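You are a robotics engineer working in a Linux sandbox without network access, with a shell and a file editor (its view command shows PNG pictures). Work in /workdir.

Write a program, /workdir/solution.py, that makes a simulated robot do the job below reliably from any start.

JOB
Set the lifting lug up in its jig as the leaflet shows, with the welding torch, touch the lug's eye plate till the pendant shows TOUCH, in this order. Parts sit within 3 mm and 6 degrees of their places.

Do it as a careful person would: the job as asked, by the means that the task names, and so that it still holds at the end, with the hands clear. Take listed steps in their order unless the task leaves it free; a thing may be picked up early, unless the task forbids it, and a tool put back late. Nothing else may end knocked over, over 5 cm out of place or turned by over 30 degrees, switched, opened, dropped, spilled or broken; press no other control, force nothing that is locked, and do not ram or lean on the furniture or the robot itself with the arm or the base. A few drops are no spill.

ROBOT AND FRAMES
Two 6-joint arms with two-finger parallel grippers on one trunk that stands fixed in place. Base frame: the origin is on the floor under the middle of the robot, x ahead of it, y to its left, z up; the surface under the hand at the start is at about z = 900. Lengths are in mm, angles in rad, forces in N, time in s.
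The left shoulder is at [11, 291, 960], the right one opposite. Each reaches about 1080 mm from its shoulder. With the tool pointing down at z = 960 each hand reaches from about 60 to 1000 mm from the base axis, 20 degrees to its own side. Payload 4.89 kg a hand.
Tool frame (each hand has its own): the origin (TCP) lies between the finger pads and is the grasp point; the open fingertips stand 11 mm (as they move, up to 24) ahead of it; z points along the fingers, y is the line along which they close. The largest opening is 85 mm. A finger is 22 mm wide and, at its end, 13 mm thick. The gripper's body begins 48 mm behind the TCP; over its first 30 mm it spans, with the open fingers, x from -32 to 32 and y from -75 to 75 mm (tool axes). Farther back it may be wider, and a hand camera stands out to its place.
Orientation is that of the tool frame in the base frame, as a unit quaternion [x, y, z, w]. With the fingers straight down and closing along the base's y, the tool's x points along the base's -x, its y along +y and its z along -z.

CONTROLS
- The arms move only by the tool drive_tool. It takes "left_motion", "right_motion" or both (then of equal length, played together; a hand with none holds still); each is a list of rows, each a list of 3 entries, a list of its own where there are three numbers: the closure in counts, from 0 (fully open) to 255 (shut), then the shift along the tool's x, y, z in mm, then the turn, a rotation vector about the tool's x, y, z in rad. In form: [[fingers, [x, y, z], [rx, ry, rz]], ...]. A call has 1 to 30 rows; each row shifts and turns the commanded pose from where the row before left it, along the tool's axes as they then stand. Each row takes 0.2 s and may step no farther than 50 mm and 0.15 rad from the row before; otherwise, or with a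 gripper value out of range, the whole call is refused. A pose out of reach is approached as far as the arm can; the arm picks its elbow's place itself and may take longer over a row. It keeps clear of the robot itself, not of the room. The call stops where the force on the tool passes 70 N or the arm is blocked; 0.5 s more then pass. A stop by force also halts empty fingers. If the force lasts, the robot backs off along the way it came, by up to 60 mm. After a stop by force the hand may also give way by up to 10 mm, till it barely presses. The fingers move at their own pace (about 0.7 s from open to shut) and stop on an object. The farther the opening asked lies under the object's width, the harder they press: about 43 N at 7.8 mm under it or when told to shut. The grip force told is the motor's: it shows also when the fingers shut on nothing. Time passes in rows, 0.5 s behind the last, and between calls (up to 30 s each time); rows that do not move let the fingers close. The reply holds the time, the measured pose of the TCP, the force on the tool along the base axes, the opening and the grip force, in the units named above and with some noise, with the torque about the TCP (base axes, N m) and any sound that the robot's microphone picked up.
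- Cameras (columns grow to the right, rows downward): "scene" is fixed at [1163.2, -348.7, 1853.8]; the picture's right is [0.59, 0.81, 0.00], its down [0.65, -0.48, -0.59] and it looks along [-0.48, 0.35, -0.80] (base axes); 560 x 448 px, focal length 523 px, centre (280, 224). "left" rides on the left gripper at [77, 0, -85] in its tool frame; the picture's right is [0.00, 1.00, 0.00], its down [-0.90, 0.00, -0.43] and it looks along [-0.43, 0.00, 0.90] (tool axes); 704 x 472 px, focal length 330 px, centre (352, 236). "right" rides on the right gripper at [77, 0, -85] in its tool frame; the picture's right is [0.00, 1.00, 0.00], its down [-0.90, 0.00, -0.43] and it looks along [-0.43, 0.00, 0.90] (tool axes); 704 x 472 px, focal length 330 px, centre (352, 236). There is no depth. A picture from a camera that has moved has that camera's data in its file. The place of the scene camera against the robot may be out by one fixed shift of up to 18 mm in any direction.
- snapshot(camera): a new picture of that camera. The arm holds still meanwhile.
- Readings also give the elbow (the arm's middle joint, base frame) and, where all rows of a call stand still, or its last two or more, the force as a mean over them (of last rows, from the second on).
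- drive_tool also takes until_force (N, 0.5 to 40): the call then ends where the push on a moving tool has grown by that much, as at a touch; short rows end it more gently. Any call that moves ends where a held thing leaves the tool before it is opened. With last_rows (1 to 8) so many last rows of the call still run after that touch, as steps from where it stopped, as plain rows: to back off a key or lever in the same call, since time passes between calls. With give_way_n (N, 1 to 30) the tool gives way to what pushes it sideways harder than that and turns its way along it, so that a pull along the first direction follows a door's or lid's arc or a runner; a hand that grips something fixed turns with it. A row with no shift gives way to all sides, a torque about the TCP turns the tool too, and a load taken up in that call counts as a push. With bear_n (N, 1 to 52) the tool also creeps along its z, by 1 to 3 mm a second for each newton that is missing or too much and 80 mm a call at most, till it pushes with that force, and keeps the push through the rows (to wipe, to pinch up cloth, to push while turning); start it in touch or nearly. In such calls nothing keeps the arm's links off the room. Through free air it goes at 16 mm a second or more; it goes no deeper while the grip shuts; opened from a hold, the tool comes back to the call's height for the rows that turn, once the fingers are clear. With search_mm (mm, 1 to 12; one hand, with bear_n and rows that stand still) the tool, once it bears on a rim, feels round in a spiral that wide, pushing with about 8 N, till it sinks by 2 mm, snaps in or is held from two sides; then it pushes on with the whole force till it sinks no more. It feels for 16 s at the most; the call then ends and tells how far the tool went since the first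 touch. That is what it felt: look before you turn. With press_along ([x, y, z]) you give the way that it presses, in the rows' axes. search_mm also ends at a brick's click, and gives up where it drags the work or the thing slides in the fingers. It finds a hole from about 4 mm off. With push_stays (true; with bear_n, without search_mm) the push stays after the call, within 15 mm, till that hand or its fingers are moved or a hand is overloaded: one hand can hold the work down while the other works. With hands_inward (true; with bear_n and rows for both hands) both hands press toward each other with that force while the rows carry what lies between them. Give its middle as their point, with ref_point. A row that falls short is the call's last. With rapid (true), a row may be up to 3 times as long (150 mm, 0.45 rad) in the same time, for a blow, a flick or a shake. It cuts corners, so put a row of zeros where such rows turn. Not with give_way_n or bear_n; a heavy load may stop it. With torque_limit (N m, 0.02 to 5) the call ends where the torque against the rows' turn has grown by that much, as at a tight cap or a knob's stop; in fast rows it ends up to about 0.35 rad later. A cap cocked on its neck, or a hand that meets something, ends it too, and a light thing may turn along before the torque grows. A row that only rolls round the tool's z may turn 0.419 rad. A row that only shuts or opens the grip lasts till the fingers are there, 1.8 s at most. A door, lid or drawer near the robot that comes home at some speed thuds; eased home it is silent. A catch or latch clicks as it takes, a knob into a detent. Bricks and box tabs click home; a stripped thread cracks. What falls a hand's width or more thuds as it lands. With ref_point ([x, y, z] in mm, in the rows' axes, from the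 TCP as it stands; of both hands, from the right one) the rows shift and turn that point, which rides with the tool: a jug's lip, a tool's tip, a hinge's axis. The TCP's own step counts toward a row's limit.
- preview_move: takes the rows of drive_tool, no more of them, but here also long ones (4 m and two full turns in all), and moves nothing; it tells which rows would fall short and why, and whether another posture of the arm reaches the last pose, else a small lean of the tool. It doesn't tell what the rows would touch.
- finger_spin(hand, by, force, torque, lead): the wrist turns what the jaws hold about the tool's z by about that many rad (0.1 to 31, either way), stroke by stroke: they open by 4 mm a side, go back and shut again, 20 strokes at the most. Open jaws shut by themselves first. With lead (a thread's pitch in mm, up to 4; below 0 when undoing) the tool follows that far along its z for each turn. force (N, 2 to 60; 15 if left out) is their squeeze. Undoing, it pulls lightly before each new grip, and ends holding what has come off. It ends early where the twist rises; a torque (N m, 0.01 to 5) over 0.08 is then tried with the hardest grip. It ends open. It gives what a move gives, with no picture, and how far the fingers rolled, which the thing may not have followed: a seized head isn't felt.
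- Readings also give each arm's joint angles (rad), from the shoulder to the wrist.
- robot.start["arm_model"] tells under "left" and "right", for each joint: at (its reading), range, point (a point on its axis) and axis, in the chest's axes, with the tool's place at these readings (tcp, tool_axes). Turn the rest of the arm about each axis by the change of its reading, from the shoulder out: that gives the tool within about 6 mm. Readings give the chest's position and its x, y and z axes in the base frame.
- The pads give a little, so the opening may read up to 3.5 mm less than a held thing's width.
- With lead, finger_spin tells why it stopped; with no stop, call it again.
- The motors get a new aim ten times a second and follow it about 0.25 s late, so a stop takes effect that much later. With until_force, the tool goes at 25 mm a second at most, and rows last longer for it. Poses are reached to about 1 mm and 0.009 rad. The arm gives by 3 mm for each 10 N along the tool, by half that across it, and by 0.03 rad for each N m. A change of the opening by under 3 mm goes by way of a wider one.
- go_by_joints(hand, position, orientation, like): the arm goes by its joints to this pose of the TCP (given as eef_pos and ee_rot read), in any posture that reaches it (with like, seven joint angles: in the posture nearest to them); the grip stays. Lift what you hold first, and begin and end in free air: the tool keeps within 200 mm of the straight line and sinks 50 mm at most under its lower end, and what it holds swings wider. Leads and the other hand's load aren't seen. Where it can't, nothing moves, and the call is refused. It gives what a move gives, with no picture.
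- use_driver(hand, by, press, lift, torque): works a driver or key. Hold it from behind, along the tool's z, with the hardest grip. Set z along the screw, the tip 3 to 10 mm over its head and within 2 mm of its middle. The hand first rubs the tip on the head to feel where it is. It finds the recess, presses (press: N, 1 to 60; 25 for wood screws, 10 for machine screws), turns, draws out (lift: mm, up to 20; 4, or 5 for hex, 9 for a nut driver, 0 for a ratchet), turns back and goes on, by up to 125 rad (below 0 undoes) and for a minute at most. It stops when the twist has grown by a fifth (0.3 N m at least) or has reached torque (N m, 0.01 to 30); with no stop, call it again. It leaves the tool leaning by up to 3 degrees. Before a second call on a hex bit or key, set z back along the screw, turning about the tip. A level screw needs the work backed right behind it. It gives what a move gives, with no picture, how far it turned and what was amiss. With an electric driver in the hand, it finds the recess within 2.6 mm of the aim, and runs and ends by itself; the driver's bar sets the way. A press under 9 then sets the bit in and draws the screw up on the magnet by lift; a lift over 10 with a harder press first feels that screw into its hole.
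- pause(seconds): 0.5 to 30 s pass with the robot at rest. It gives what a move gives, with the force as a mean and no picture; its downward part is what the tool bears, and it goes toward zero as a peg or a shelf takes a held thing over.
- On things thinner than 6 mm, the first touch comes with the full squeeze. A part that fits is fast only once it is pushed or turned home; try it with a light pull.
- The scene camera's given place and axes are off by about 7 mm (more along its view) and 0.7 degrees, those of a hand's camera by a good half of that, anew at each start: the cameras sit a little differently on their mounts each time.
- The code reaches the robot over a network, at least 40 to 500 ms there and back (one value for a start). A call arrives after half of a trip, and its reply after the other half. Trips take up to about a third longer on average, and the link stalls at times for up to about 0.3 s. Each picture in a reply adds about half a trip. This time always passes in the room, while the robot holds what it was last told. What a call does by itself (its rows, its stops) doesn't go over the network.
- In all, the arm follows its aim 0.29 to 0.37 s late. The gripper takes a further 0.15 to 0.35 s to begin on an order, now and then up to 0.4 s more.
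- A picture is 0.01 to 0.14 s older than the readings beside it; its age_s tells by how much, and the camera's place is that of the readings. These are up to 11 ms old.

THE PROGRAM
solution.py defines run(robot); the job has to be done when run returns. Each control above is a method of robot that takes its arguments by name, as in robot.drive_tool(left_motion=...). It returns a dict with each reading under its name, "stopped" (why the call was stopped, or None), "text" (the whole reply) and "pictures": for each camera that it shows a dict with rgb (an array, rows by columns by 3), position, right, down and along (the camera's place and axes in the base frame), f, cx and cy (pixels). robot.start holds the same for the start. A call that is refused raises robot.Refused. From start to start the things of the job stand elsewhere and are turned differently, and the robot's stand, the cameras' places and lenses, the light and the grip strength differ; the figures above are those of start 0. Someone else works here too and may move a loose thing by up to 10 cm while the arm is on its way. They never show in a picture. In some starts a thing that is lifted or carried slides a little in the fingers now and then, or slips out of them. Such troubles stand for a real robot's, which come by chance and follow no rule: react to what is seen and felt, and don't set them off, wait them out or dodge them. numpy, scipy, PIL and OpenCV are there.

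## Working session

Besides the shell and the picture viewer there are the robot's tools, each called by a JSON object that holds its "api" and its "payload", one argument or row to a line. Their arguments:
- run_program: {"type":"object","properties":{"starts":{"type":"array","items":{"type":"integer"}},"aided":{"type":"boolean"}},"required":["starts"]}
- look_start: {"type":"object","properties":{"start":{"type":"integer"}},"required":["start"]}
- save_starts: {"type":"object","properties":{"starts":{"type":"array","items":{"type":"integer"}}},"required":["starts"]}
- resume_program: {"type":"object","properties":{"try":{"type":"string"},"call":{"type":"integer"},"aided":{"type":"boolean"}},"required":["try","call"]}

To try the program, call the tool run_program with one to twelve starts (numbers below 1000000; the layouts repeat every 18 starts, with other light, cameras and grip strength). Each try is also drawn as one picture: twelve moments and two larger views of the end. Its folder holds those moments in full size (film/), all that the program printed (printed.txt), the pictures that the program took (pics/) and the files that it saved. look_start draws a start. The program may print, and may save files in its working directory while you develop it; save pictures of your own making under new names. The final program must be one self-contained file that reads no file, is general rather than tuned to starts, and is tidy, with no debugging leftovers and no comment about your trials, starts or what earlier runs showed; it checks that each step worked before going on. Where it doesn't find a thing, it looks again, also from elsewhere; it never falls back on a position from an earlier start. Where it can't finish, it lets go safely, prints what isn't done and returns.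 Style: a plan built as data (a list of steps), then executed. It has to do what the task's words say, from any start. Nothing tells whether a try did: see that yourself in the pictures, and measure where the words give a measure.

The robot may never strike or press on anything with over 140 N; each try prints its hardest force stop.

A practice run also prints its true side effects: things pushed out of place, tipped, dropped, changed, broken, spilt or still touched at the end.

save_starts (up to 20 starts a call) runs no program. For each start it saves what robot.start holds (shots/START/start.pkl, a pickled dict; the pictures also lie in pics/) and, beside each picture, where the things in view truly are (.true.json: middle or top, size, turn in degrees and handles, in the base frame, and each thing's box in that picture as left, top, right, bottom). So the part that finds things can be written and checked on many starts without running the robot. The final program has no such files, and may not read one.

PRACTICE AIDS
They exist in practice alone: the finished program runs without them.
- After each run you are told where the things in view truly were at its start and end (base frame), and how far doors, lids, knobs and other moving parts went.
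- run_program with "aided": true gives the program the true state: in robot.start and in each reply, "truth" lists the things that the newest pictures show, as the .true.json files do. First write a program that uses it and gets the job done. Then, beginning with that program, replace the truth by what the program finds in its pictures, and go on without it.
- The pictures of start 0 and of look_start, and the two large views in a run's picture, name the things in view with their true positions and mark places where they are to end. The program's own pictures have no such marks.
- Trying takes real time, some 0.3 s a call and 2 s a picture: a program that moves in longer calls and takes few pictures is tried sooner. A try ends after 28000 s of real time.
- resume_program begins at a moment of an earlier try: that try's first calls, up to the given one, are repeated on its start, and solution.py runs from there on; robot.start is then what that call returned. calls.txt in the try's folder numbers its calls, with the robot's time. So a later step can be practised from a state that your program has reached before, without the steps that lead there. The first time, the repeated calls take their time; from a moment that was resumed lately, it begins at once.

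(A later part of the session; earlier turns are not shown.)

```bash
cd /workdir; cat dev/p1_geo.py; cat dev/p3_motion.py
```

```text
"""Sets a lifting lug up in its jig and touches its eye plate with the welding torch.

Things are found by fitting edge models to the hand cameras' pictures; the cameras are
calibrated on the holes of the bench. Lengths are in mm, angles in degrees, forces in N.
A pose is a 4 x 4 matrix in the base frame.
"""
import itertools
from collections import Counter, namedtuple
from contextlib import suppress
from functools import lru_cache

import cv2
import numpy as np
from numpy.linalg import inv, norm
from scipy.ndimage import maximum_filter
from scipy.optimize import least_squares
from scipy.spatial import ConvexHull
from scipy.spatial.transform import Rotation


class Failed(Exception):
    """A step did not work out."""


# ---------------------------------------------------------------- geometry

def pose(x=0.0, y=0.0, z=0.0, yaw=0.0, pitch=0.0, roll=0.0):
    T = np.eye(4)
    T[:3, :3] = Rotation.from_euler("ZYX", [yaw, pitch, roll], degrees=True).as_matrix()
    T[:3, 3] = x, y, z
    return T


def twist(v):
    """The pose of a shift and a rotation vector (rad)."""
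    T = np.eye(4)
    T[:3, :3] = Rotation.from_rotvec(v[3:]).as_matrix()
    T[:3, 3] = v[:3]
    return T


def untwist(T):
    return np.r_[T[:3, 3], Rotation.from_matrix(T[:3, :3]).as_rotvec()]


def put(T, points):
    return np.asarray(points, float) @ T[:3, :3].T + T[:3, 3]


def placed(T, point):
    """T's attitude at another point."""
    T = T.copy()
    T[:3, 3] = point
    return T


def shifted(T, by):
    return placed(T, T[:3, 3] + by)


def between(A, B, share):
    return A @ twist(untwist(inv(A) @ B) * share)


def apart(A, B):
    """Distance and angle between two poses."""
    v = untwist(inv(A) @ B)
    return norm(v[:3]), np.degrees(norm(v[3:]))


def heading(v):
    return np.degrees(np.arctan2(v[1], v[0]))


def unit(v):
    return v / (norm(v, axis=-1, keepdims=True) + 1e-12)


def box(xs, ys, zs):
    return np.array(list(itertools.product(xs, ys, zs)), float)


def circle(r, x=0.0, y=0.0, n=20, start=0, end=360):
    a = np.radians(np.linspace(start, end, n, endpoint=end - start < 360))
    return np.c_[x + r * np.cos(a), y + r * np.sin(a)]


def rectangle(length, width, x=0.0, y=0.0):
    return np.array([[1, 1], [-1, 1], [-1, -1], [1, -1]]) * [length / 2, width / 2] + [x, y]


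def prism(outline, axis, *levels):
    """A flat outline set at each of these levels along an axis."""
    return np.vstack([np.insert(np.array(outline, float), axis, v, axis=1) for v in levels])


def rod(a, b, ra, rb=None):
    """A cylinder or cone from a to b."""
    a, b = np.array(a, float), np.array(b, float)
    across = np.linalg.svd((b - a)[None])[2][1:]
    ring = circle(1.0, n=24) @ across
    return np.vstack([a + ra * ring, b + (rb or ra) * ring])


class Shape:
    """Convex solids with openings, kept as face planes and as points along the edges.

    An opening is an outline, the axis that it goes through and its two levels on that axis.
    Of rounded solids only the flanks are looked for, of hidden ones nothing.
    """

    def __init__(self, solids, openings=(), rounded=(), hidden=(), step=3.0):
        self.hulls, self.corners, edges = [], [], []
        for k, points in enumerate([*solids, *rounded, *hidden]):
            hull = ConvexHull(points)
            self.hulls.append(np.unique(hull.equations.round(6), axis=0))
            self.corners.append(points[hull.vertices])
            normals = hull.equations[:, :3]
            for i, (face, neighbours) in enumerate(zip(hull.simplices, hull.neighbors)):
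                for corner, j in enumerate(neighbours):
                    bend = normals[i] @ normals[j]
                    if j > i and bend < 0.9999:
                        shown = k < len(solids) + (bend > 0.8) * len(rounded)
                        edges.append((*points[np.delete(face, corner)], normals[i], normals[j], shown))
        for outline, axis, levels in openings:
            for side, level in zip((-1, 1), levels):
                rim, out = prism(outline, axis, level), side * np.eye(3)[axis]
                edges += [(a, b, out, 0 * out, True) for a, b in zip(rim, np.roll(rim, 1, 0))]
        rows = []
        for a, b, n1, n2, shown in edges:
            length = norm(b - a)
            n = int(np.ceil(length / step))
            rows += [np.r_[a + (b - a) * (i + 0.5) / n, (b - a) / length, n1, n2, shown * length / n]
                     for i in range(n)]
        self.points, self.along, self.n1, self.n2, length = np.split(np.array(rows), [3, 6, 9, 12], 1)
        self.length = length[:, 0]
        self.sharp = (self.n1 * self.n2).sum(1) < 0.8
        self.skin = np.vstack([self.points, *self.corners])
        self.balls = np.array([[*c.mean(0), norm(c - c.mean(0), axis=1).max()] for c in self.corners])
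        self.middle = (self.skin.min(0) + self.skin.max(0)) / 2
        self.radius = norm(self.skin - self.middle, axis=1).max()

    def distance(self, points):
        """How far each point is outside the shape (at least)."""
        return np.min([(points @ h[:, :3].T + h[:, 3]).max(1) for h in self.hulls], axis=0)

    def hides(self, points, eye):
        """Which of the points the shape hides from the eye."""
        hit = np.zeros(len(points), bool)
        if not len(points):
            return hit
        rays, reach, middle = unit(eye - points), norm(eye - points, axis=1), points.mean(0)
        aside = norm(np.cross(self.balls[:, :3] - middle, unit(eye - middle)), axis=1)
        for h in itertools.compress(self.hulls, aside < self.balls[:, 3] + norm(points - middle, axis=1).max()):
            rate = rays @ h[:, :3].T + 1e-9
            t = -(points @ h[:, :3].T + h[:, 3]) / rate
            enter = np.where(rate < 0, t, 0.0).max(1).clip(0)
            leave = np.where(rate > 0, t, np.inf).min(1)
            hit |= np.minimum(leave, reach) - enter > 0.3
        return hit


def clearance(bodies, obstacles, enough=30.0):
    """The smallest gap between two lists of (shape, pose)."""
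    gap = enough
    for (a, A), (b, B) in itertools.product(bodies, obstacles):
        if norm(put(A, a.middle) - put(B, b.middle)) - a.radius - b.radius < gap:
            for p, q, T in ((a, b, inv(B) @ A), (b, a, inv(A) @ B)):
                points = put(T, p.skin)
                near = ((points > q.skin.min(0) - gap) & (points < q.skin.max(0) + gap)).all(1)
                if near.any():
                    gap = min(gap, q.distance(points[near]).min())
    return gap


# ---------------------------------------------------------------- the things

BENCH = 900.0
HOLE_PITCH = 50.8
UP = np.array([0.0, 0.0, 1.0])

JIG = Shape([box((-80, 80), (-65, 65), (2, 15.3)), box((-18, 18), (36, 56), (15.3, 92.3))]
            + [np.vstack([rod((x, -10, 15.3), (x, -10, 25), 5), rod((x, -10, 25), (x, -10, 30), 3.3)])
               for x in (-38, 38)], [(circle(8.3, 0, 72.5), 1, (36, 56))])
PAD = Shape([box((-50, 50), (-28, 28), (-4, 4))],
            [(o, 2, (-4, 4)) for o in (circle(5.2, -38), circle(5.2, 38), rectangle(24.4, 6.6),
                                       rectangle(5.4, 12.4, 0, -15), rectangle(5.4, 12.4, 0, 15))])
# The upright plates have their origin in the middle of the shoulder, the pin under its head.
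EYE = Shape([prism([(-26, 0), (26, 0), *circle(22, 0, 48, 13, 0, 180)], 1, -3, 3),
             box((-12, 12), (-3, 3), (-7.6, 0))], [(circle(8.3, 0, 48), 1, (-3, 3))], step=2)
GUSSET = Shape([prism([(-11.5, 0), (11.5, 0), (11.5, 12), (-1.5, 30), (-11.5, 30)], 1, -2.5, 2.5),
                box((-6, 6), (-2.5, 2.5), (-7.6, 0))], step=1.5)
PIN = Shape([np.vstack([rod((-21.8, 0, 0), (-19.8, 0, 0), 12, 14), rod((-19.8, 0, 0), (0, 0, 0), 14)]),
             np.vstack([rod((0, 0, 0), (74, 0, 0), 8), rod((74, 0, 0), (78, 0, 0), 8, 5.6)])])
BOARD = Shape([box((-130, 130), (-85, 85), (0, 8))]
              + [box((x - 4, x + 4), (-75, -5), (8, 16)) for x in (-95, -45)]
              + [box((23, 87), ys, (8, 26)) for ys in ((34, 44.3), (51.7, 62))]
              + [box(xs, (32, 64), (8, 22)) for xs in ((-111.5, -101.2), (-94.8, -41.2), (-34.8, -24.5))],
              hidden=[box((50, 80), (y - 4, y + 4), (8, 29)) for y in (-35, -4)], step=4)
PENDANT = Shape([box((-77, 77), (-60, 60), (0, 60))], [(rectangle(60, 17, -4, 6), 2, (0, 67))],
                hidden=[rod((54, 42, 60), (54, 42, 88), 17), rod((-60, 0, 60), (-60, 0, 84), 12),
                        box((-69, 69), (-52, 52), (60, 66))], step=4)
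LEAFLET = Shape([prism([(-96, 0), (-93, 0), (56, 263), (53, 265)], 0, -210, 210),
                 box((-210, 210), (-93, 94), (0, 3))]
                + [prism([(-91, 3), (85, 3), (21, 202)], 0, x - 1.5, x + 1.5) for x in (-125, 125)], step=6)
ANGLE = Shape([box((-110, 94), (-79, -3), (0, 9.5)),
               prism([*circle(29, 91, 29, 7, -90, 90), *circle(29, -91, 29, 7, 90, 270)], 1, -3, 3)],
              hidden=[box((-46, -28), (3, 92), (0, 87)), rod((-125, -53, 0), (-125, -53, 43), 13)], step=5)


def along_nozzle(s):
    return np.array([-175.6, 22.7, 0.0]) + s * unit(np.array([-1.0, 1.0, 0.0]))


# The torch lies along x from its handle, with the neck bent toward y.
WIRE_TIP = along_nozzle(82.3)
TORCH = Shape([np.vstack([rod(along_nozzle(18), along_nozzle(53), 11.7), rod(along_nozzle(53), along_nozzle(73), 11.7, 8.3)]),
               rod(along_nozzle(9), along_nozzle(18), 12.4)],
              rounded=[rod((-85, 0, 0), (52, 0, 0), 17.3, 18.3), rod((52, 0, 0), (70, 0, 0), 18.3, 13),
                       rod((70, 0, 0), (130, 0, 0), 13, 11), rod((-85, 0, 0), (-103, 0, 0), 11.7),
                       rod((-103, 0, 0), (-142, 0, 0), 8), rod((-142, 0, 0), (-157, 5, 0), 8),
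                       rod((-157, 5, 0), along_nozzle(0), 8), rod(along_nozzle(0), along_nozzle(9), 12.4)],
              hidden=[box((-75, -20), (15, 29), (-7, 7))])
NOZZLE = Shape([rod(along_nozzle(0), WIRE_TIP, 12, 8)])
DISPLAY = Shape([box((-34, 26), (-2.5, 14.5), (66, 67))])
PATCH = Shape([box((-90, 90), (-90, 90), (25, 30))], step=30)
TABLE = Shape([box((250, 1300), (-700, 900), (-40, 0))], step=2000)


def finger_reach(width):
    """How far the fingertips stand ahead of the TCP at this opening."""
    return np.sqrt(57.15 ** 2 - (width / 2 - 5) ** 2) - 32.1


@lru_cache(None)
def gripper(width):
    tip, y = finger_reach(width), width / 2
    side = [prism([(y, tip), (y + 7, tip), (y + 13, tip - 7), (y + 13, tip - 38), (y, tip - 38)], 0, -11, 11),
            prism([(y + 6, tip - 38), (y + 30, tip - 38), (75, -36), (75, -95), (y + 6, tip - 58)], 0, -14, 14),
            prism([(y - 1, tip - 47), (y + 12, tip - 41), (y + 14, tip - 52), (20, -70), (5, -65)], 0, -20, 20),
            box((-17, 17), (55, 75), (-95, -36))]
    body = [np.vstack([box((-14, 14), (-38, 38), (-48,)), box((-39, 39), (-44, 44), (-100, -150))]),
            box((-57, -32), (-19, 19), (-130, -85))]
    return Shape(side + [s * [1, -1, 1] for s in side] + body, step=5)


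CAMERA_BODY = Shape([box((36, 100), (-24, 24), (-117, -81))], step=5)


# ---------------------------------------------------------------- moving

SHUT = 255
LENS = pose(77, 0, -85)
STEEPEST = 58


class Dropped(Failed):
    """The held thing has left the fingers."""


def pointing(point, yaw, lean=0.0, roll=0.0):
    """A tool pose with the fingers down, leaning toward the yaw's direction and rolled about it."""
    return pose(*point, yaw) @ pose(roll=-roll) @ pose(pitch=180 - lean)


def watching(point, distance, yaw, tilt):
    """The tool pose from which its camera sees the point above the fingers."""
    return pointing(point, yaw, tilt - 13) @ pose(pitch=-13) @ pose(z=-distance) @ pose(pitch=13) @ inv(LENS)


def back(T, distance):
    return T @ pose(z=-distance)


def slant(T):
    """The tool's angle from pointing straight down."""
    return np.degrees(np.arccos(np.clip(-T[2, 2], -1, 1)))


def righted(T, limit=0):
    """The tool pose turned toward pointing down, till it slants by this angle at most."""
    turn = unit(np.cross(T[:3, 2], -UP)) * np.radians(max(0, slant(T) - max(limit, 0)))
    return placed(twist(np.r_[0, 0, 0, turn]) @ T, T[:3, 3])


class Hand:
    """One arm with its gripper and camera."""

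    def __init__(self, cell, side):
        self.cell, self.side = cell, side
        self.mirror = np.array([1.0, 1.0 if side == "right" else -1.0, 1.0])
        self.closure = self.counts(self.width)
        self.load = None
        self.mount, self.sightings = np.zeros(6), []

    def reading(self, name):
        return self.cell.readings[f"{self.side}_{name}"]

    @property
    def pose(self):
        return twist(np.r_[self.reading("eef_pos"), Rotation.from_quat(self.reading("ee_rot")).as_rotvec()])

    @property
    def width(self):
        return self.reading("width")

    @property
    def force(self):
        return np.array(self.reading("contact_force"))

    @property
    def other(self):
        return self.cell.left if self is self.cell.right else self.cell.right

    @property
    def held(self):
        """Where the held thing is."""
        return self.pose @ self.load.pose

    def holding(self, T):
        """The tool pose that puts the held thing at T."""
        return T @ inv(self.load.pose)

    def note_hold(self, T):
        self.load = self.load._replace(pose=inv(self.pose) @ T)

    @staticmethod
    def counts(width):
        return int(np.clip(round(3 * (85 - width)), 0, SHUT))

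    def posture(self, T):
        """For a tool pose: balls (middle, radius) that fill the arm, its stretch and its wrist's angle."""
        x, y, z = (T[:3, :3] * self.mirror[:, None] * self.mirror).T
        base, wrist = np.array([60.0, -420.0, 960.0]), T[:3, 3] * self.mirror - 242 * z
        swing = heading(wrist - base) - np.degrees(np.arcsin(min(1, 134 / norm((wrist - base)[:2]))))
        out, side = pose(yaw=swing)[:3, :2].T
        link = unit(np.cross(z, side))
        forearm = wrist - 100 * link - 134 * side
        stretch = norm(forearm - base)
        rise = np.arctan2((forearm - base)[2], (forearm - base) @ out) + np.arccos(
            np.clip((stretch ** 2 + 425 ** 2 - 392 ** 2) / (850 * stretch), -1, 1))
        elbow = base + 425 * (np.cos(rise) * out + np.sin(rise) * UP)
        links = [(base + 138 * side, elbow + 138 * side, 58), (elbow, elbow + 150 * side, 62), (elbow, forearm, 46),
                 (forearm - 10 * side, forearm + 134 * side, 46), (wrist - 120 * link, wrist, 46),
                 (wrist - 25 * z, wrist + 110 * z, 44)]
        balls = np.vstack([np.c_[np.linspace(a, b, int(norm(b - a) / 30) + 2) * self.mirror,
                                 np.full(int(norm(b - a) / 30) + 2, r)] for a, b, r in links])
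        return balls, stretch, self.mirror[1] * np.degrees(np.arctan2(-link @ y, -link @ x))

    def reaches(self, T):
        _, stretch, angle = self.posture(T)
        return 220 < stretch < 803 and abs(angle) < 171 and slant(T) < STEEPEST

    def bulk(self, T):
        """Balls that fill the arm and the hand; the robot keeps a wider berth round the upper arm."""
        hand = np.array([[80, 0, -99, 30], [-44, 0, -108, 28], [0, 55, -50, 24], [0, -55, -50, 24],
                         [0, 55, -80, 24], [0, -55, -80, 24], [0, 0, -75, 38], [0, 0, -10, 28]], float)
        arm = self.posture(T)[0]
        arm[arm[:, 3] > 50, 3] += 25
        return np.vstack([arm, np.c_[put(T, hand[:, :3]), hand[:, 3]]])

    def gap(self, T, obstacles, width=None, load=None, enough=30.0):
        """The room between the arm at this pose, with what it holds, and the obstacles."""
        bodies = [(gripper(round(self.width if width is None else width)), T), (CAMERA_BODY, T)]
        if load:
            bodies.append((load.shape, T @ load.pose))
        balls = self.posture(T)[0]
        arm = [(shape.distance(put(inv(P), balls[:, :3])) - balls[:, 3]).min() for shape, P in obstacles]
        return clearance(bodies, obstacles, min([enough, *arm]))

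    def gap_to_other(self, T, other_at=None):
        a, b = self.bulk(T), self.other.bulk(self.other.pose if other_at is None else other_at)
        return (norm(a[:, None, :3] - b[:, :3], axis=2) - a[:, 3:] - b[:, 3]).min()

    def leeway(self, T):
        """The room at this pose from the things on the bench, the other arm and what that holds."""
        carried = [(self.other.load.shape, self.other.held)] if self.other.load else []
        return min(self.gap(T, self.cell.things() + carried, load=self.load), self.gap_to_other(T) - 15)

    def line(self, A, B, step, turn):
        """Poses along a straight line; the tool turns the way that keeps the wrist in its range."""
        angles = np.unwrap([self.posture(between(A, B, s))[2] for s in np.linspace(0, 1, 7)], period=360)
        extra = 360 * round((angles[-1] - self.posture(B)[2]) / 360)
        at = lambda s: between(A, B, s) @ pose(yaw=extra * s)
        angle = max(apart(at(s), at(s + 0.1))[1] for s in np.arange(10) / 10) * 10
        n = int(max(apart(A, B)[0] / step, angle / turn)) + 1
        return [at(s) for s in np.linspace(0, 1, n + 1)]

    def drive(self, steps, **options):
        """Plays these shifts and turns; tells whether something stopped them."""
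        rows = [[self.closure, v[:3].tolist(), v[3:].tolist()] for v in steps]
        for first in range(0, len(rows), 30):
            reply = self.cell.call("drive_tool", **{self.side + "_motion": rows[first:first + 30]}, **options)
            if self.load and self.width < self.load.width - max(3.5, 0.3 * self.load.width):
                self.cell.lost_at = put(self.held, self.load.shape.middle)
                self.open(self.load.width + 10)
                raise Dropped("the thing slipped out of the fingers")
            if reply["stopped"]:
                return True
        return False

    def rest(self, rows=3, **options):
        return self.drive(np.zeros((rows, 6)), **options)

    def press(self, direction, force, rows=10):
        """Pushes gently this way while giving way to all sides."""
        self.rest(rows, bear_n=force, give_way_n=1.5, press_along=(direction @ self.pose[:3, :3]).tolist())

    def hemmed_in(self, direction):
        """Whether the held thing, eased off what it stands on, meets something when moved a little this way."""
        eased = shifted(self.pose, 1.5 * UP)
        self.move(eased)
        met = self.move(shifted(eased, 3 * direction), step=0.5, until_force=2.5)
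        self.move(eased)
        return met

    def move(self, *way, step=45.0, turn=7.5, **options):
        """Goes through these poses in straight lines; tells whether something stopped it."""
        poses = [self.pose]
        for T in way:
            poses += self.line(poses[-1], T, step, turn)[1:]
        steps = [untwist(inv(a) @ b) for a, b in zip(poses, poses[1:])]
        return self.drive(steps + [np.zeros(6)] * 2, **options)

    def go(self, *way, **options):
        """Moves through free air."""
        if self.move(*way, **options) or apart(self.pose, way[-1])[0] > 20:
            raise Failed(f"the {self.side} arm did not get where it was sent")

    def settle(self, T, within=0.7):
        for _ in range(4):
            distance, angle = apart(self.pose, T)
            if distance < within and angle < 0.7 * within:
                break
            self.move(between(self.pose, T, 0.8))

    def passable(self, way, needed):
        """Whether the arm can go through these poses with this much room."""
        A = self.pose
        longest, steepest = max(808, self.posture(A)[1] + 0.5), max(STEEPEST, slant(A)) + 5
        poses = (P for a, b in zip([A, *way], way) for P in self.line(a, b, 20, 10)[1:])
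        return all(self.posture(P)[1] < longest and slant(P) < steepest and self.leeway(P) > needed for P in poses)

    def route(self, T):
        """A free way to T, or None."""
        A = self.pose
        needed = min(15, self.leeway(A) - 1, self.leeway(T) - 1)
        raised = lambda P, z: shifted(P, UP * max(0, z - P[2, 3]))
        aside = self.mirror * [400, -250, 1250]
        ways = [[raised(A, z), raised(T, z), T] for z in (0, 1050, 1110, 1200, 1300)]
        for z in (1110, 1250):
            up, over = raised(A, z), raised(T, z)
            ways += [[up, righted(up), righted(over), over, T], [up, raised(back(T, 70), z), back(T, 70), T],
                     [up, placed(righted(A), aside), placed(righted(T), aside), over, T]]
        detours = [shifted(P, by) for P in (T, A) for by in prism(circle(90, n=8), 2, 80)]
        ways += [[raised(A, via[2, 3] - 30), via, T] for via in detours if self.reaches(via)]
        return next((way for way in ways if self.passable(way, needed)), None)

    def sidestep(self):
        """Moves a little way toward where there is more room and the arm is less stretched."""
        A, needed = self.pose, self.leeway(self.pose) - 2
        ease = lambda T: self.leeway(T) + (min(self.gap_to_other(T), 120) - slant(T) - max(self.posture(T)[1], 760)) / 4
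        shifts = [50 * unit(np.array(d)) for d in itertools.product((-1, 0, 1), (-1, 0, 1), (0, 1)) if any(d)]
        spots = [shifted(P, by) for P in (A, righted(A, slant(A) - 12)) for by in shifts]
        for T in sorted(spots, key=ease, reverse=True):
            if self.passable([T], needed):
                self.move(T, step=15, until_force=10)
                return

    def travel(self, T):
        for _ in range(3):
            if way := self.route(T):
                self.go(*way, step=30 if self.load else 45)
                return
            self.sidestep()
        raise Failed(f"there is no free way for the {self.side} arm")

    def open(self, width):
        self.load, self.closure = None, self.counts(width)
        if self.rest(4):
            self.rest(4)

    def shut(self):
        self.closure = SHUT
        self.rest(5)

    def grip(self, load):
        """Shuts on a thing; opens again and backs off if it is not between the fingers."""
        opening = self.width
        self.shut()
        if abs(self.width - load.width) > 3:
            self.open(opening)
            self.go(back(self.pose, 50))
            raise Failed(f"the {self.side} hand did not catch hold")
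        self.load = load._replace(width=self.width)

    def look(self):
        picture = self.cell.call("snapshot", camera=self.side)["pictures"][self.side]
        hands = [(gripper(round(h.width)), h.pose) for h in (self.cell.right, self.cell.left)]
        view = View(picture, self.mount, hands)
        if len(self.sightings) < 12 and not self.load:
            self.sightings.append((view, bench_holes(view)))
        return view
```

```bash
cd /workdir; cat dev/p2_vision.py; cat dev/rv.py; cat dev/mock.py; cat dev/dbg.py; cat dev/p7_plan.py
```

```text
# ---------------------------------------------------------------- seeing

# How far an edge is looked for in the rounds of a fit (pixels), by how well the thing's place is known.
NEAR = (4, 3, 2, 2, 1.5)
MIDDLING = (6, *NEAR)
FAR = (10, 8, *MIDDLING)


class View:
    """A picture with its camera; mount is the camera's correction, shared by its pictures."""

    def __init__(self, picture, mount, hiders):
        self.rgb = np.ascontiguousarray(picture["rgb"], np.uint8)
        self.f = picture["f"]
        self.centre = np.array([picture["cx"], picture["cy"]]) - 0.5
        self.size = np.array(self.rgb.shape[1::-1])
        self.given = np.eye(4)
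        axes = np.array([picture[k] for k in ("right", "down", "along")], float).T
        self.given[:3] = np.c_[Rotation.from_matrix(axes).as_matrix(), picture["position"]]
        self.mount, self.hiders = mount, hiders
        self.soft = cv2.GaussianBlur(self.rgb.astype(np.float32) + 30, (0, 0), 0.7)
        self.glare = cv2.erode(np.float32(self.rgb.min(2) > 240), np.ones((5, 5)))
        self.heed = np.float32(1)

    def camera(self):
        return self.given @ twist(self.mount)

    def project(self, points):
        q = put(inv(self.camera()), points)
        return q[..., :2] / np.maximum(q[..., 2:], 1.0) * self.f + self.centre

    def ray(self, pixels):
        flat = (np.asarray(pixels, float) - self.centre) / self.f
        return np.insert(flat, 2, 1.0, axis=-1) @ self.camera()[:3, :3].T

    def on_level(self, pixels, z):
        eye, rays = self.camera()[:3, 3], self.ray(pixels)
        return eye + rays * (z - eye[2]) / np.minimum(rays[..., 2:], -1e-3)

    def inside(self, pixels, margin=3):
        return ((pixels > margin) & (pixels < self.size - 1 - margin)).all(-1)

    def sees(self, points, others=()):
        eye, pixels = self.camera()[:3, 3], self.project(points)
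        seen = self.inside(pixels) & (sample(self.glare, pixels) < 0.5)
        for shape, T in [*self.hiders, *others]:
            if seen.any():
                seen[seen] = ~shape.hides(put(inv(T), points[seen]), put(inv(T), eye))
        return seen

    def edges(self, shape, T, others=(), whole=False):
        """The shape's visible edge points, their pixels, normals and lengths in the picture.
        With whole, only what the shape itself hides is left out."""
        eye = put(inv(T), self.camera()[:3, 3])
        front1, front2 = ((n * (eye - shape.points)).sum(1) > 0 for n in (shape.n1, shape.n2))
        shown = ((front1 != front2) | (shape.sharp & front1)) & (shape.length > 0)
        shown[shown] = ~shape.hides(shape.points[shown], eye)
        if not whole:
            shown[shown] = self.sees(put(T, shape.points[shown]), others)
        points = shape.points[shown]
        pixels = self.project(put(T, points))
        along = self.project(put(T, points + shape.along[shown])) - pixels
        return points, pixels, unit(along[:, ::-1] * [-1, 1]), norm(along, axis=1) * shape.length[shown]

    def overlook(self, things):
        """Takes the weight off the hands, and most of it off the bench's holes and the edges of these things."""
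        coarse = np.dstack(np.meshgrid(*(np.arange(4, n, 8) for n in self.size)))
        free = self.sees(self.on_level(coarse.reshape(-1, 2), BENCH)).reshape(coarse.shape[:2])
        self.heed = cv2.resize(cv2.erode(np.float32(free), None), self.size)
        for hole in bench_holes(self):
            cv2.circle(self.heed, np.int32(hole + 0.5), int(11 * self.scale(self.on_level(hole, BENCH))), 0.3, -1)
        for shape, T in things:
            _, pixels, normals, length = self.edges(shape, T, things)
            for pixel, half in zip(pixels, normals[:, ::-1] * [-0.5, 0.5] * length[:, None]):
                cv2.line(self.heed, np.int32(pixel - half + 0.5), np.int32(pixel + half + 0.5), 0.3, 4)
        self.field.cache_clear()

    def news(self, old, moved):
        """Marks what differs from an older picture from the same spot, but for the hands and the moved things."""
        ground = self.on_level(np.dstack(np.meshgrid(*map(np.arange, self.size))), BENCH + 15)
        pair = np.log(self.soft), np.log(sample(old.soft, old.project(ground)))
        ranks = [np.percentile(p[::4, ::4], np.arange(1, 100, 4), axis=(0, 1)).T for p in pair]
        changed = True
        for (a, b), (ranks_a, ranks_b) in zip((pair, pair[::-1]), (ranks, ranks[::-1])):
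            a = np.float32(np.dstack([np.interp(a[..., c], ranks_a[c], ranks_b[c]) for c in range(3)]))
            b = np.float32(b.clip(ranks_b[:, 0], ranks_b[:, -1]))
            changed &= np.maximum(a - cv2.dilate(b, None), cv2.erode(b, None) - a).max(2) > 0.06
        marks = np.float32(changed)
        for shape, T in [*moved, *self.hiders, *old.hiders]:
            for corners in (put(T, c) for c in shape.corners):
                if put(inv(self.camera()), corners)[:, 2].min() > 10:
                    outline = cv2.convexHull(np.int32(self.project(corners)))
                    cv2.polylines(cv2.fillConvexPoly(marks, outline, 0), [outline], True, 0, 12)
        return cv2.morphologyEx(marks, cv2.MORPH_OPEN, np.ones((2, 2)))

    def grain(self, blur):
        """The direction of the picture's edges, as a field of doubled angles."""
        return self.field(round(blur * 4 + 0.4) / 4)

    @lru_cache(16)
    def field(self, blur):
        gx, gy = (cv2.Sobel(self.soft, -1, *d, scale=1 / 8) / self.soft for d in ((1, 0), (0, 1)))
        xx, yy, xy = (gx * gx).mean(2), (gy * gy).mean(2), (gx * gy).mean(2)
        field = np.dstack([xx - yy, 2 * xy]) * (self.heed / (xx + yy + 0.025 ** 2))[..., None]
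        field = cv2.GaussianBlur(field, (0, 0), blur)
        field[[0, -1]] = field[:, [0, -1]] = 0
        return field

    def scale(self, point):
        """Pixels to a mm at this point."""
        return self.f / norm(point - self.camera()[:3, 3])

    def match(self, shape, attitude, places, blur, count=90):
        """How well the shape, at this attitude and each of these places, lies on the picture's edges."""
        camera, middle = self.camera(), places.mean(0)
        points, weights = self.pattern(shape, shifted(attitude, middle), count=count, whole=True)
        x, y, z = (np.float32(put(inv(camera), places).T)[..., None]
                   + np.float32(put(attitude, points) @ camera[:3, :3]).T[:, None])
        u, v = (q / z.clip(1) * np.float32(self.f) + np.float32(c) for q, c in zip((x, y), self.centre))
        return cv2.remap(self.grain(blur), u, v, cv2.INTER_LINEAR).reshape(len(places), -1) @ np.float32(weights)

    def pattern(self, shape, T, others=(), count=90, whole=False):
        """Evenly spread points of the shape's visible edges, and weights to match them with the grain."""
        points, _, normals, length = self.edges(shape, T, others, whole)
        if len(points) < 12:
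            return shape.points[:1], np.zeros(2)
        pick = np.searchsorted(length.cumsum(), (np.arange(count) + 0.5) / count * length.sum())
        nx, ny = normals[pick].T
        return points[pick], np.c_[nx * nx - ny * ny, 2 * nx * ny].ravel() * np.sqrt(length.sum())

    def coloured(self, colour):
        """The pixels of this colour, measured against the picture's usual colour."""
        rgb = self.soft - 29
        lit = rgb[abs(rgb.mean(2) - 140) < 80]
        cast = np.median(lit / lit.mean(1, keepdims=True), axis=0)
        hue, saturation, value = cv2.split(cv2.cvtColor(rgb / cast, cv2.COLOR_RGB2HSV))
        low, high = colour.hue
        mask = ((hue - low) % 360 <= high - low) & (saturation >= colour.vivid) & (value > colour.bright)
        return cv2.morphologyEx(np.uint8(mask), cv2.MORPH_OPEN, np.ones((5, 5)))


def sample(image, pixels):
    flat = pixels.reshape(-1, 2).astype(np.float32)
    rows = np.resize(flat, (len(flat) // 1024 + 1, 1024, 2))
    values = cv2.remap(image, rows, None, cv2.INTER_LINEAR, borderMode=cv2.BORDER_REPLICATE)
    return values.reshape(-1, *image.shape[2:])[:len(flat)].reshape(*pixels.shape[:-1], *image.shape[2:])


def nearest_edges(view, pixels, normals, reach):
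    """How far along each normal the likeliest edge lies (pixels), and how clear it is (0 to 1)."""
    t = np.arange(-reach - 1, reach + 1.1, 0.5)
    line = pixels[:, None] + t[:, None] * normals[:, None]
    aside = normals[:, None, ::-1] * [-0.7, 0.7]
    profile = (sample(view.soft, line + aside) + sample(view.soft, line - aside)) / 2
    slope = norm(profile[:, 2:] - profile[:, :-2], axis=2) / norm(profile.mean(1), axis=1)[:, None]
    before, here, after, t = slope[:, :-2], slope[:, 1:-1], slope[:, 2:], t[2:-2]
    clear = here ** 2 / (here ** 2 + 0.025 ** 2) * ((here >= before) & (here > after))
    best = np.arange(len(pixels)), (clear * here ** 0.3 * np.exp(-0.5 * (t / reach) ** 2)).argmax(1)
    fine = (after - before)[best] / np.maximum((2 * here - before - after)[best], 1e-6) / 4
    return t[best[1]] + fine.clip(-0.3, 0.3), clear[best]


def fit(shape, T, views, slack, others=(), reaches=MIDDLING):
    """Moves the shape onto the pictures' edges; slack is how far it may be off along and about
    its axes. Gives the pose and the share of its edges that were found."""
    start, score = T, 0.0
    slack = np.r_[slack[:3], np.radians(slack[3:])] + 1e-5
    nudges = np.diag([0.1] * 3 + [1e-3] * 3)
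    for reach in reaches:
        rows = []
        for view in views:
            points, pixels, normals, length = view.edges(shape, T, others)
            if len(points):
                moved = [((view.project(put(T @ twist(n), points)) - pixels) * normals).sum(1) / n.sum()
                         for n in nudges]
                rows.append(np.column_stack([*moved, *nearest_edges(view, pixels, normals, reach), length]))
        if not rows:
            return T, 0.0
        rows = np.vstack(rows)
        J, (off, clear, length) = rows[:, :6], rows[:, 6:].T
        step, gone = np.zeros(6), untwist(inv(start) @ T)
        for scale in np.linspace(reach, reach / 3, 5):
            w = clear * length / 8 / (1 + ((off - J @ step) / scale) ** 2) ** 2
            step = np.linalg.solve((J.T * w) @ J + np.diag(slack ** -2), J.T @ (w * off) - gone / slack ** 2)
        T = T @ twist(step)
        score = (clear * np.exp(-0.5 * (off - J @ step) ** 2)) @ length / (length.sum() + 20)
    return T, score


def best_fit(shape, guesses, views, slack, others=(), reaches=MIDDLING):
    return max((fit(shape, T, views, slack, others, reaches) for T in guesses), key=lambda f: f[1], default=(None, 0))


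def search(shape, view, places, attitudes, step, keep=5):
    """The poses, of all these places and attitudes, that lie best on the picture's edges."""
    blur, found = 0.4 * step * view.scale(places.mean(0)), []
    cells = np.unique((places[:, :2] - places[:, :2].min(0)) // 180, axis=0, return_inverse=True)[1].ravel()
    for cell, attitude in itertools.product(range(cells.max() + 1), attitudes):
        group = places[cells == cell]
        scores = view.match(shape, attitude, group, blur)
        found.append((scores.max(), shifted(attitude, group[scores.argmax()])))
    best = []
    for _, T in sorted(found, key=lambda f: -f[0]):
        if len(best) < keep and all(np.hypot(*apart(T, other)) > 15 for other in best):
            best.append(T)
    return best


def hunt(shape, T, views, about, spread, others=(), tries=8000):
    """The poses that lie best on the pictures' edges, of ever more narrowly sampled shifts and turns of T.
    These are along and about the axes of the pose about."""
    rng, best = np.random.default_rng(0), np.zeros((1, 6))
    spread = np.r_[spread[:3], np.radians(spread[3:])]
    patterns = [view.pattern(shape, T, others) for view in views]

    def agreement(moves, blur):
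        turned, scores = Rotation.from_rotvec(-moves[:, 3:]).as_matrix(), 0
        for view, (points, weights) in zip(views, patterns):
            scale = view.scale(np.median(put(T, points), axis=0))
            pixels = view.project(put(about, put(inv(about) @ T, points) @ turned + moves[:, None, :3]))
            scores += sample(view.grain(blur * scale), pixels).reshape(len(moves), -1) @ weights * np.sqrt(scale)
        return scores

    for narrow, blur in ((1, 2.0), (0.4, 1.2), (0.2, 0.8), (0.1, 0.5)):
        moves = np.resize(best, (tries, 6)) + rng.normal(size=(tries, 6)) * spread * narrow
        scores = np.concatenate([agreement(some, blur) for some in np.split(moves, tries // 1000)])
        best = moves[np.argsort(-scores)[:int(80 * narrow)]]
    return [about @ twist(v) @ inv(about) @ T for v in best[::3]]


def unlikeliness(shape, T, things):
    """How far a pose is from resting on these things, by sinking in or by hovering."""
    return max(0, abs(clearance([(shape, T)], things, 10)) - 2)


def rested(shape, T, things, flat):
    """A measured pose, made to lie flat if it nearly does, and set on what is under it."""
    middle, up = put(T, shape.middle), max((T[:3, :3] @ A[2, :3] for A in flat), key=lambda up: up[2])
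    if up[2] > np.cos(np.radians(6)):
        T = pose(*middle) @ twist(np.r_[0, 0, 0, np.cross(up, UP)]) @ pose(*-middle) @ T
    rise = min(np.arange(-2, 2.1, 0.25), key=lambda z: abs(clearance([(shape, shifted(T, z * UP))], things)) + abs(z) / 3)
    return shifted(T, rise * UP)


def rummage(shape, attitudes, views, things, middle, radius, step, keep):
    """The best poses, with their scores, of a thing that rests somehow near this point of the bench."""
    n, rises, found, tried = int(radius / step), np.arange(-14, 19, step), [], []
    middle = middle + 14 * UP
    grid = step * np.dstack([*np.mgrid[-n:n + 1, -n:n + 1][::-1], np.zeros((2 * n + 1, 2 * n + 1))])
    for view in views:
        view.overlook(things)
    # A raised place looks like the place behind it on the level that is searched.
    eyes = [view.camera()[:3, 3] - middle for view in views]
    behind = [np.float32(np.vstack([eye + (grid - eye) * eye[2] / (eye[2] - rise) for rise in rises])[..., :2]) / step + n
              for eye in eyes]
    for attitude in attitudes:
        flat = [view.match(shape, attitude, middle + grid.reshape(-1, 3), 0.4 * step * view.scale(middle), 48)
                for view in views]
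        scores = sum(cv2.remap(f.reshape(grid.shape[:2]), b, None, cv2.INTER_LINEAR) for f, b in zip(flat, behind))
        scores = scores.reshape(-1, *grid.shape[:2])
        peaks = np.argwhere(scores == maximum_filter(scores, (3, 9, 9)))
        found += [(scores[k, i, j], shifted(attitude, middle + grid[i, j] + rises[k] * UP))
                  for k, i, j in peaks[np.argsort(-scores[tuple(peaks.T)])[:12]]]
    for _, T in sorted(found, key=lambda f: -f[0]):
        close = [P for P in tried if norm(put(T, shape.middle) - put(P, shape.middle)) < shape.radius]
        if (len(tried) < keep and len(close) < max(2, 250 / radius) and all(np.hypot(*apart(T, P)) > 20 for P in close)
                and unlikeliness(shape, T, things) < shape.radius / 7):
            tried.append(T)
< truncated lines 271-373 >
... = namedtuple("Colour", "hue vivid bright")
YELLOW, WOOD, GREEN = Colour((42, 66), 0.45, 60), Colour((22, 55), 0.1, 110), Colour((60, 100), 0.5, 50)
COPPER, BLUISH, PALE = Colour((15, 40), 0.4, 60), Colour((200, 235), 0.18, 70), Colour((0, 360), 0.0, 130)

# How to find a thing: a point of it with its colour and height over the bench, the attitudes and the
# spacing of the places that are tried, how far these may be off, and the score that is asked.
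Kind = namedtuple("Kind", "shape point colour height attitudes step slack good")
FLAT, ASKEW = (6, 6, 0.3, 0.05, 0.05, 6), (15, 15, 15, 10, 6, 6)
TIPPED = turns(8, 180) + turns(8, roll=27) + turns(8, pitch=18)
KINDS = {
    "jig": Kind(JIG, (0, 46, 92), YELLOW, 92, turns(5), 5, FLAT, 0.62),
    "board": Kind(BOARD, (0, 45, 8), WOOD, 8, turns(4), 6, FLAT, 0.5),
    "pendant": Kind(PENDANT, (-4, 6, 67), GREEN, 67, turns(5), 5, FLAT, 0.55),
    "torch": Kind(TORCH, (-208, 54, 0), COPPER, 17, turns(3), 4, (6, 6, 1, 3, 1, 6), 0.55),
    "leaflet": Kind(LEAFLET, (170, 40, 3), PALE, 3, turns(5), 12, (12, 12, 0.3, 0.05, 0.05, 4), 0.45),
    "steel angle": Kind(ANGLE, (0, -40, 9), BLUISH, 9, turns(5), 8, FLAT, 0.55),
    "pad": Kind(PAD, (22, 0, 4), BLUISH, 20, TIPPED, 4, (6, 6, 8, 15, 15, 6), 0.6),
}


def find(kind, views, level, others=(), near=None):
    """The best poses of a thing in these pictures, with their scores. It is searched for in the first."""
    view = views[0]
    mask = cv2.dilate(view.coloured(kind.colour), np.ones((7, 7)))
    places = view.on_level(np.argwhere(mask)[:, ::-1], level + kind.height)
    middle, radius = near or (view.camera()[:3, 3], 550)
    places = places[norm((places - middle)[:, :2], axis=1) < radius]
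    if not len(places):
        return []
    places[:, :2] = np.round(places[:, :2] / kind.step) * kind.step
    attitudes = [A @ pose(*np.negative(kind.point)) for A in kind.attitudes]
    guesses = search(kind.shape, view, np.unique(places.round(3), axis=0), attitudes, kind.step)
    reaches = (kind.step + 2, 5, *NEAR)
    return sorted((fit(kind.shape, T, views, kind.slack, others, reaches) for T in guesses), key=lambda f: -f[1])
# offline helpers on a run's saved views
import sys,time,pickle,glob,json
exec(''.join(open(f).read() for f in sorted(glob.glob('/workdir/dev/p[1-7]_*.py'))))
np.set_printoptions(precision=2,suppress=True,linewidth=200)
def rv(run,n):
    d=pickle.load(open(sorted(glob.glob(f'/workdir/runs/{run}*/v{n:03d}.pkl'),key=len)[0],'rb'))
    v=View(d['picture'],d['mount'],[(gripper(round(w)),T) for w,T in d['hands']]); v.d=d; v.tool=d['hands'][0][1]; v.ltool=d['hands'][1][1]; v.poses=d['poses']; return v
def dd(T): v=untwist(T); return np.r_[v[:3],np.degrees(v[3:])]
def draw(v,items=(),k=2,crop=None,others=(),cols=((0,255,0),(255,0,255),(255,255,0),(0,255,255)),at=None):
    im=cv2.resize(v.rgb,None,fx=k,fy=k,interpolation=cv2.INTER_CUBIC); allp=[]
    for i,(sh,T) in enumerate(items):
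        _,px,_,_=v.edges(sh,T,others); allp+=list(px)
        for p in px: cv2.circle(im,tuple(np.round(((p+.5)*k-.5)*16).astype(int)),12,cols[i%len(cols)],-1,cv2.LINE_AA,4)
    if crop:
        c=(np.array(at) if at is not None else np.mean(allp,0) if allp else v.centre)*k; x0,y0=np.clip(c-np.array(crop)/2,0,np.array(im.shape[1::-1])-crop).astype(int); im=im[y0:y0+crop[1],x0:x0+crop[0]]
    return im
def sheet(ims,cols=2,out='/tmp/o.png'):
    h,w=max(i.shape[0] for i in ims),max(i.shape[1] for i in ims); S=np.zeros((h*((len(ims)+cols-1)//cols),w*cols,3),np.uint8)
    for k,i in enumerate(ims): S[k//cols*h:k//cols*h+i.shape[0],k%cols*w:k%cols*w+i.shape[1]]=i
    cv2.imwrite(out,S[:,:,::-1])
import sys,time,pickle,glob,json
exec(''.join(open(f).read() for f in sorted(glob.glob('/workdir/dev/p[1-7]_*.py'))))
np.set_printoptions(precision=1,suppress=True,linewidth=200)
OFF={0:(0,0),1:(150,100),2:(150,0),3:(100,100),4:(50,50),5:(150,50),6:(100,150),7:(50,0),8:(100,100),9:(100,100),12:(100,100),17:(100,100),10:(0,0),16:(0,0),11:(50,100),13:(0,150),14:(150,100),15:(0,100)}
def setpose(h,T,w=None):
    r=h.cell.readings; r[h.side+'_eef_pos']=T[:3,3]; r[h.side+'_ee_rot']=Rotation.from_matrix(T[:3,:3]).as_quat()
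    if w is not None: r[h.side+'_width']=w
def mock(s):
    class R: start=pickle.load(open(f'/workdir/shots/{s}/start.pkl','rb'))
    c=Cell(R); seen={}
    for f in glob.glob(f'/workdir/shots/{s}/pics/*.true.json'):
        for t in json.load(open(f))['things']: seen[t['name']]=t
    ox,oy=OFF[s]; P=lambda n:pose(*seen[n]['centre'][:2],900,seen[n]['yaw'])
    c.poses={'jig':P('lug jig'),'board':P('parts board') if 'parts board' in seen else pose(435+ox,-250+oy,900,-90),'leaflet':pose(435+ox,355+oy,900,-90),'pendant':pose(621+ox,-375+oy,900,-88),
      'steel angle':pose(632+ox,145+oy,900,-90),'torch':pose(850+ox,129+oy,917,73)}
    t=seen['slotted pad']; c.poses['pad']=pose(*t['centre'],t['yaw'])
    setpose(c.left,pointing((330,560,1350),0)); setpose(c.right,pointing((450,-150,1250),0))
    return c
def restored(run,call=None,view=None):
    """a cell from a saved state (the last one by default), hands as in a saved view"""
    D=glob.glob(f'/workdir/runs/{run}')[0]; f=sorted(glob.glob(D+'/state*.pkl'))[-1] if call is None else D+f'/state{call:03d}.pkl'
    s=pickle.load(open(f,'rb')); c=mock(0); s.pop('n')
    for h,(m,cl,ld) in zip((c.right,c.left),s.pop('hands')): h.mount[:]=m; h.closure=cl; h.load=ld and Load(globals()[ld[0]],*ld[1:])
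    c.__dict__.update(s)
    d=pickle.load(open(sorted(glob.glob(D+'/v*.pkl'))[-1] if view is None else D+f'/v{view:03d}.pkl','rb'))
    for h,(w,T) in zip((c.right,c.left),d['hands']): setpose(h,T,w)
    return c


# ======== debug wrapper (dev only)
import pickle, time, builtins, traceback
np.set_printoptions(precision=1, suppress=True, linewidth=200)
_log = open('log.txt', 'w'); _C = {}
def LOG(*a):
    builtins.print(*a, file=_log, flush=True)
def print(*a):
    LOG('##', *a)
    if not str(a[0]).startswith('done'): builtins.print(*a)
_N = {id(v): k for k, v in globals().copy().items() if isinstance(v, Shape)}
def _d(T): v = untwist(T); return np.r_[v[:3], np.degrees(v[3:])]
def _w(T): return f"{T[:3,3]} y{heading(T[:3,0]):.1f} t{np.degrees(np.arccos(np.clip(abs(T[2,2]),0,1))):.1f}"
_fit, _find, _look, _call = fit, find, Hand.look, Cell.call
_quiet = [0]
def fit(shape, T, views, *a, **k):
    R, s = _fit(shape, T, views, *a, **k)
    if not _quiet[0]: _C['s'] = s
    if not _quiet[0]: LOG(f"  fit {_N.get(id(shape))} v{[v.n for v in views]} {s:.2f} d{_d(inv(T)@R)} -> {_w(R)}")
    return R, s
def find(kind, views, *a, **k):
    _quiet[0] += 1; t = time.time(); r = _find(kind, views, *a, **k); _quiet[0] -= 1
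    LOG(f"  find {_N.get(id(kind.shape))} v{[v.n for v in views]} {[round(float(s),2) for _,s in r]} {_w(r[0][0]) if r else ''} {time.time()-t:.1f}s"); return r
def _lookw(self):
    v = _look(self); c = self.cell; v.n = _C['pic'] = _C.get('pic', 0) + 1; r = _C['reply']
    tr = r.get('truth') or []
    pickle.dump(dict(picture=r['pictures'][self.side], side=self.side, mount=self.mount.copy(), truth=tr, hands=[(h.width, h.pose) for h in (c.right, c.left)],
                     poses=dict(c.poses), load=[h.load and (_N[id(h.load.shape)], h.load.pose) for h in (c.right, c.left)], level=c.level), open(f'v{v.n:03d}.pkl', 'wb'))
    for t in tr:
        if t['name'] in ('lug jig', 'slotted pad', 'eye plate', 'locating pin', 'parts board', 'welding torch', 'torch nozzle', 'leaflet', 'control pendant'):
            s = (t['centre'], t['yaw'], t['tilt'])
            if _C.get(t['name'], s) != s: LOG('   TRUE', t['name'], *s)
            _C[t['name']] = s
    g = sorted((t['centre'], t['yaw'], t['tilt']) for t in tr if t['name'] == 'gusset')
    _C.setdefault('g', []); new = [x for x in g if x not in _C['g']]; _C['g'] += new
    if new: LOG('   TRUE gusset', new)
    LOG(f" look {v.n} {self.side} call {_C['n']}"); return v
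Hand.look = _lookw
def _callw(self, control, **a):
    r = _call(self, control, **a); _C['n'] = _C.get('n', 0) + 1; _C['reply'] = r
    if control != 'snapshot':
        _C['last'] = f"c{_C['n']} t{r.get('time')} {_w(self.right.pose)} w{self.right.width} rows {len(a.get('right_motion', []))}"
        h = self.left if 'left_motion' in a else self.right
        o = {k: v for k, v in a.items() if 'motion' not in k and k != 'press_along'}
        if o or r['stopped'] or r.get('sound'):
            LOG(f" c{_C['n']} t{r.get('time')} {h.side[0]} {_w(h.pose)} F{h.force} w{h.width} {o} {(r['stopped'] or '')[:110]} {r.get('sound') or ''}")
    return r
Cell.call = _callw
def _wrap(owner, name, show):
    f = getattr(owner, name) if owner else globals()[name]
    def g(*a, **k):
        t = time.time(); r = f(*a, **k); s = show(r, *a)
        if s: LOG(f"  {name}: {s}" + (f" ({time.time()-t:.0f}s)" if time.time() - t > 8 else ''))
        return r
    setattr(owner, name, g) if owner else globals().__setitem__(name, g)
_wrap(Hand, 'settle', lambda r, h, T, *a: f"{_d(inv(T)@h.pose)}" if apart(T, h.pose)[0] > 1.0 else '')
_wrap(Hand, 'shut', lambda r, h: f"w{h.width} F{h.force}")
_wrap(None, 'choose_grasp', lambda r, c, n, *a: f"{n} {_d(r.pose@pose(pitch=180))} cost {r.cost:.2f}" if r else 'NONE')
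_wrap(None, 'choose_pinch', lambda r, c, n, l, s: f"{n} slot {s} " + (f"w{r.width}/{r.opening} slant {slant(l@r.pose):.0f} {_d(r.pose)} cost {r.cost:.2f}" if r else 'NONE'))
_wrap(Hand, 'hemmed_in', lambda r, *a: str(r))
_wrap(None, 'feel_in', lambda r, h, s, *a: f"{r} {_d(inv(s)@h.held)}")
_wrap(Cell, 'changed_places', lambda r, *a: f"{len(r)} {r[:4].tolist()}")
_wrap(Hand, 'sidestep', lambda r, h: _w(h.pose))
_wrap(None, 'shows_touch', lambda r, c: f"{r} tip in eye {put(inv(c.poses['eye plate']), put(c.left.held, WIRE_TIP)) - [0, 0, 48]}")
_wrap(None, 'choose_spot', lambda r, *a: _w(r))
_wrap(None, 'stand_in_slot', lambda r, c, *a: f"{r} {_w(c.right.held)}")
_wrap(Cell, 'examine', lambda r, c, n, *a: f"{r} {_w(c.poses[n]) if r else ''}")
def _hush(name, show):
    f = globals()[name]
    def g(*a, **k):
        _quiet[0] += 1; t = time.time()
        try: r = f(*a, **k)
        finally: _quiet[0] -= 1
        if not _quiet[0]: LOG(f"  {name}: {show(r, *a)} ({time.time()-t:.0f}s)")
        return r
    globals()[name] = g
_hush('rummage', lambda r, s, a, v, *_: f"v{[x.n for x in v]} " + ' '.join(f"{q:.2f}{put(T,s.middle).round()}" for T, q in r[:4]))
_hush('refine', lambda r, s, T, v, *_: f"v{[x.n for x in v]} {r[1]:.2f} d{_d(inv(T)@r[0])} mid {put(r[0],s.middle)}")
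_wrap(None, 'choose_pin_grasp', lambda r, c, n, *a: f"{n:.1f} {_d(r[0].pose@pose(pitch=180))} roll {r[1]}" if r else 'NONE')
_wrap(None, 'choose_sweep', lambda r, c, n: f"{n} in jig {put(inv(c.poses['jig'])@c.poses[n], SHAPES[n].middle)} " + (f"{_w(r[0])} -> {r[1][:3,3]}" if r else 'NONE'))
_wrap(None, 'press_pin_home', lambda r, c: 'done')
_wrap(Cell, 'check_lug', lambda r, c, *a: f"{c.seated} pin gap {pin_gap(c, c.poses['pin']):.1f}" if 'pin' in c.seated else '')
_wrap(None, 'push_pin', lambda r, c, e: f"{r} end {e:.1f} gap {pin_gap(c, c.right.held):.1f}")
_wrap(None, 'choose_touch', lambda r, c, *a: f"{Rotation.from_matrix(r[0][:3,:3]).as_euler('ZYX',True)} tip {put(r[0],WIRE_TIP)} n {r[1]*100}")
_wrap(None, 'measure_torch', lambda r, h, *a: f"{h.side} tip {put(h.held,WIRE_TIP)} hold {_d(h.load.pose@pose(pitch=180))} F{h.force} M{np.array(h.reading('moment'))*10}")
_wrap(None, 'calibrate', lambda r, s, *a: f"{len(s)} mount {_d(twist(s[0][0].mount))} level {r[2,3]:.1f}")
_best = best_fit
def best_fit(shape, guesses, views, *a, **k):
    _quiet[0] += 1; R, s = _best(shape, guesses, views, *a, **k); _quiet[0] -= 1
    if not _quiet[0] and R is not None and (shape is TORCH or s > _C.get('s', 0) or len(guesses) not in (2, 4, 7)): LOG(f"  best {_N.get(id(shape))} v{[v.n for v in views]} {s:.2f} d{_d(inv(guesses[0])@R)} -> {_w(R)}")
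    return R, s
_Cinit = Cell.__init__
def _init(self, robot):
    _Cinit(self, robot)
    if 'RESUME' in globals():
        s = pickle.loads(RESUME); _C['n'] = s.pop('n')
        for h, (m, cl, ld) in zip((self.right, self.left), s.pop('hands')):
            h.mount[:] = m; h.closure = cl; h.load = ld and Load(globals()[ld[0]], *ld[1:])
        self.right.sightings = [None] * 12; self.__dict__.update(s)
Cell.__init__ = _init
def _step(st):
    def f(c, *a):
        LOG(f"## {st.goal} call {_C.get('n')} t{c.readings['time']} cpu{time.process_time():.0f}")
        pickle.dump(dict(poses=c.poses, seated=c.seated, reached=c.reached, grid=c.grid, torch_home=c.torch_home, lost_at=c.lost_at, handover=c.handover, n=_C.get('n'),
            hands=[(h.mount, h.closure, h.load and (_N[id(h.load.shape)], *h.load[1:])) for h in (c.right, c.left)]), open(f"state{_C.get('n', 0):03d}.pkl", 'wb'))
        try: st.action(c, *a)
        except Failed: raise
        except Exception: LOG('BUG', traceback.format_exc()); builtins.print('BUG', traceback.format_exc()[-300:]); raise
    return st._replace(action=f)
PLAN[:] = map(_step, PLAN)
_wrap(None, 'insert', lambda r, c, s, *a: f"{r} {_d(inv(s)@c.right.pose@c.right.load.pose)}")
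_run = run
def run(robot):
    t = time.time()
    try: _run(robot)
    except Exception: LOG(traceback.format_exc()); builtins.print(traceback.format_exc()[-600:])
    builtins.print('calls', _C.get('n'), 'pics', _C.get('pic'), 'real', round(time.time() - t), 'cpu', round(time.process_time()))


# ---------------------------------------------------------------- the plan

# A step is done once its goal is reached: for a part, as long as it is seen to sit in its place.
Step = namedtuple("Step", "goal what action arguments")
PLAN = [
    Step("survey", "find the things on the bench", survey, ()),
    Step("pad", "set the pad on the dowels", set_part, ("pad",)),
    Step("eye plate", "stand the eye plate in the long slot", set_part, ("eye plate",)),
    Step("inner gusset", "stand a gusset between the eye plate and the post", set_part, ("inner gusset",)),
    Step("outer gusset", "stand a gusset on the other side", set_part, ("outer gusset",)),
    Step("pin", "push the pin through the eye plate and the post", set_pin, ()),
    Step("torch", "take the torch", take_torch, ()),
    Step("touch", "touch the eye plate till the pendant shows TOUCH", touch_eye_plate, ()),
    Step("torch back", "put the torch back", put_torch_back, ()),
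    Step("clear", "look the lug over and take the hands clear", finish, ()),
]
TRIES = 12


def run(robot):
    cell, tries = Cell(robot), Counter()
    while left_to_do := [step for step in PLAN if step.goal not in cell.achieved]:
        step = left_to_do[0]
        tries[step.goal] += 1
        if tries[step.goal] > TRIES:
            give_up(cell)
            print("not done:", "; ".join(step.what for step in left_to_do))
            return
        try:
            step.action(cell, *step.arguments)
            cell.reached |= {step.goal} - set(PARTS)
        except Exception as trouble:
            print(f"trouble ({step.what}): {trouble}")
    print("done")
```

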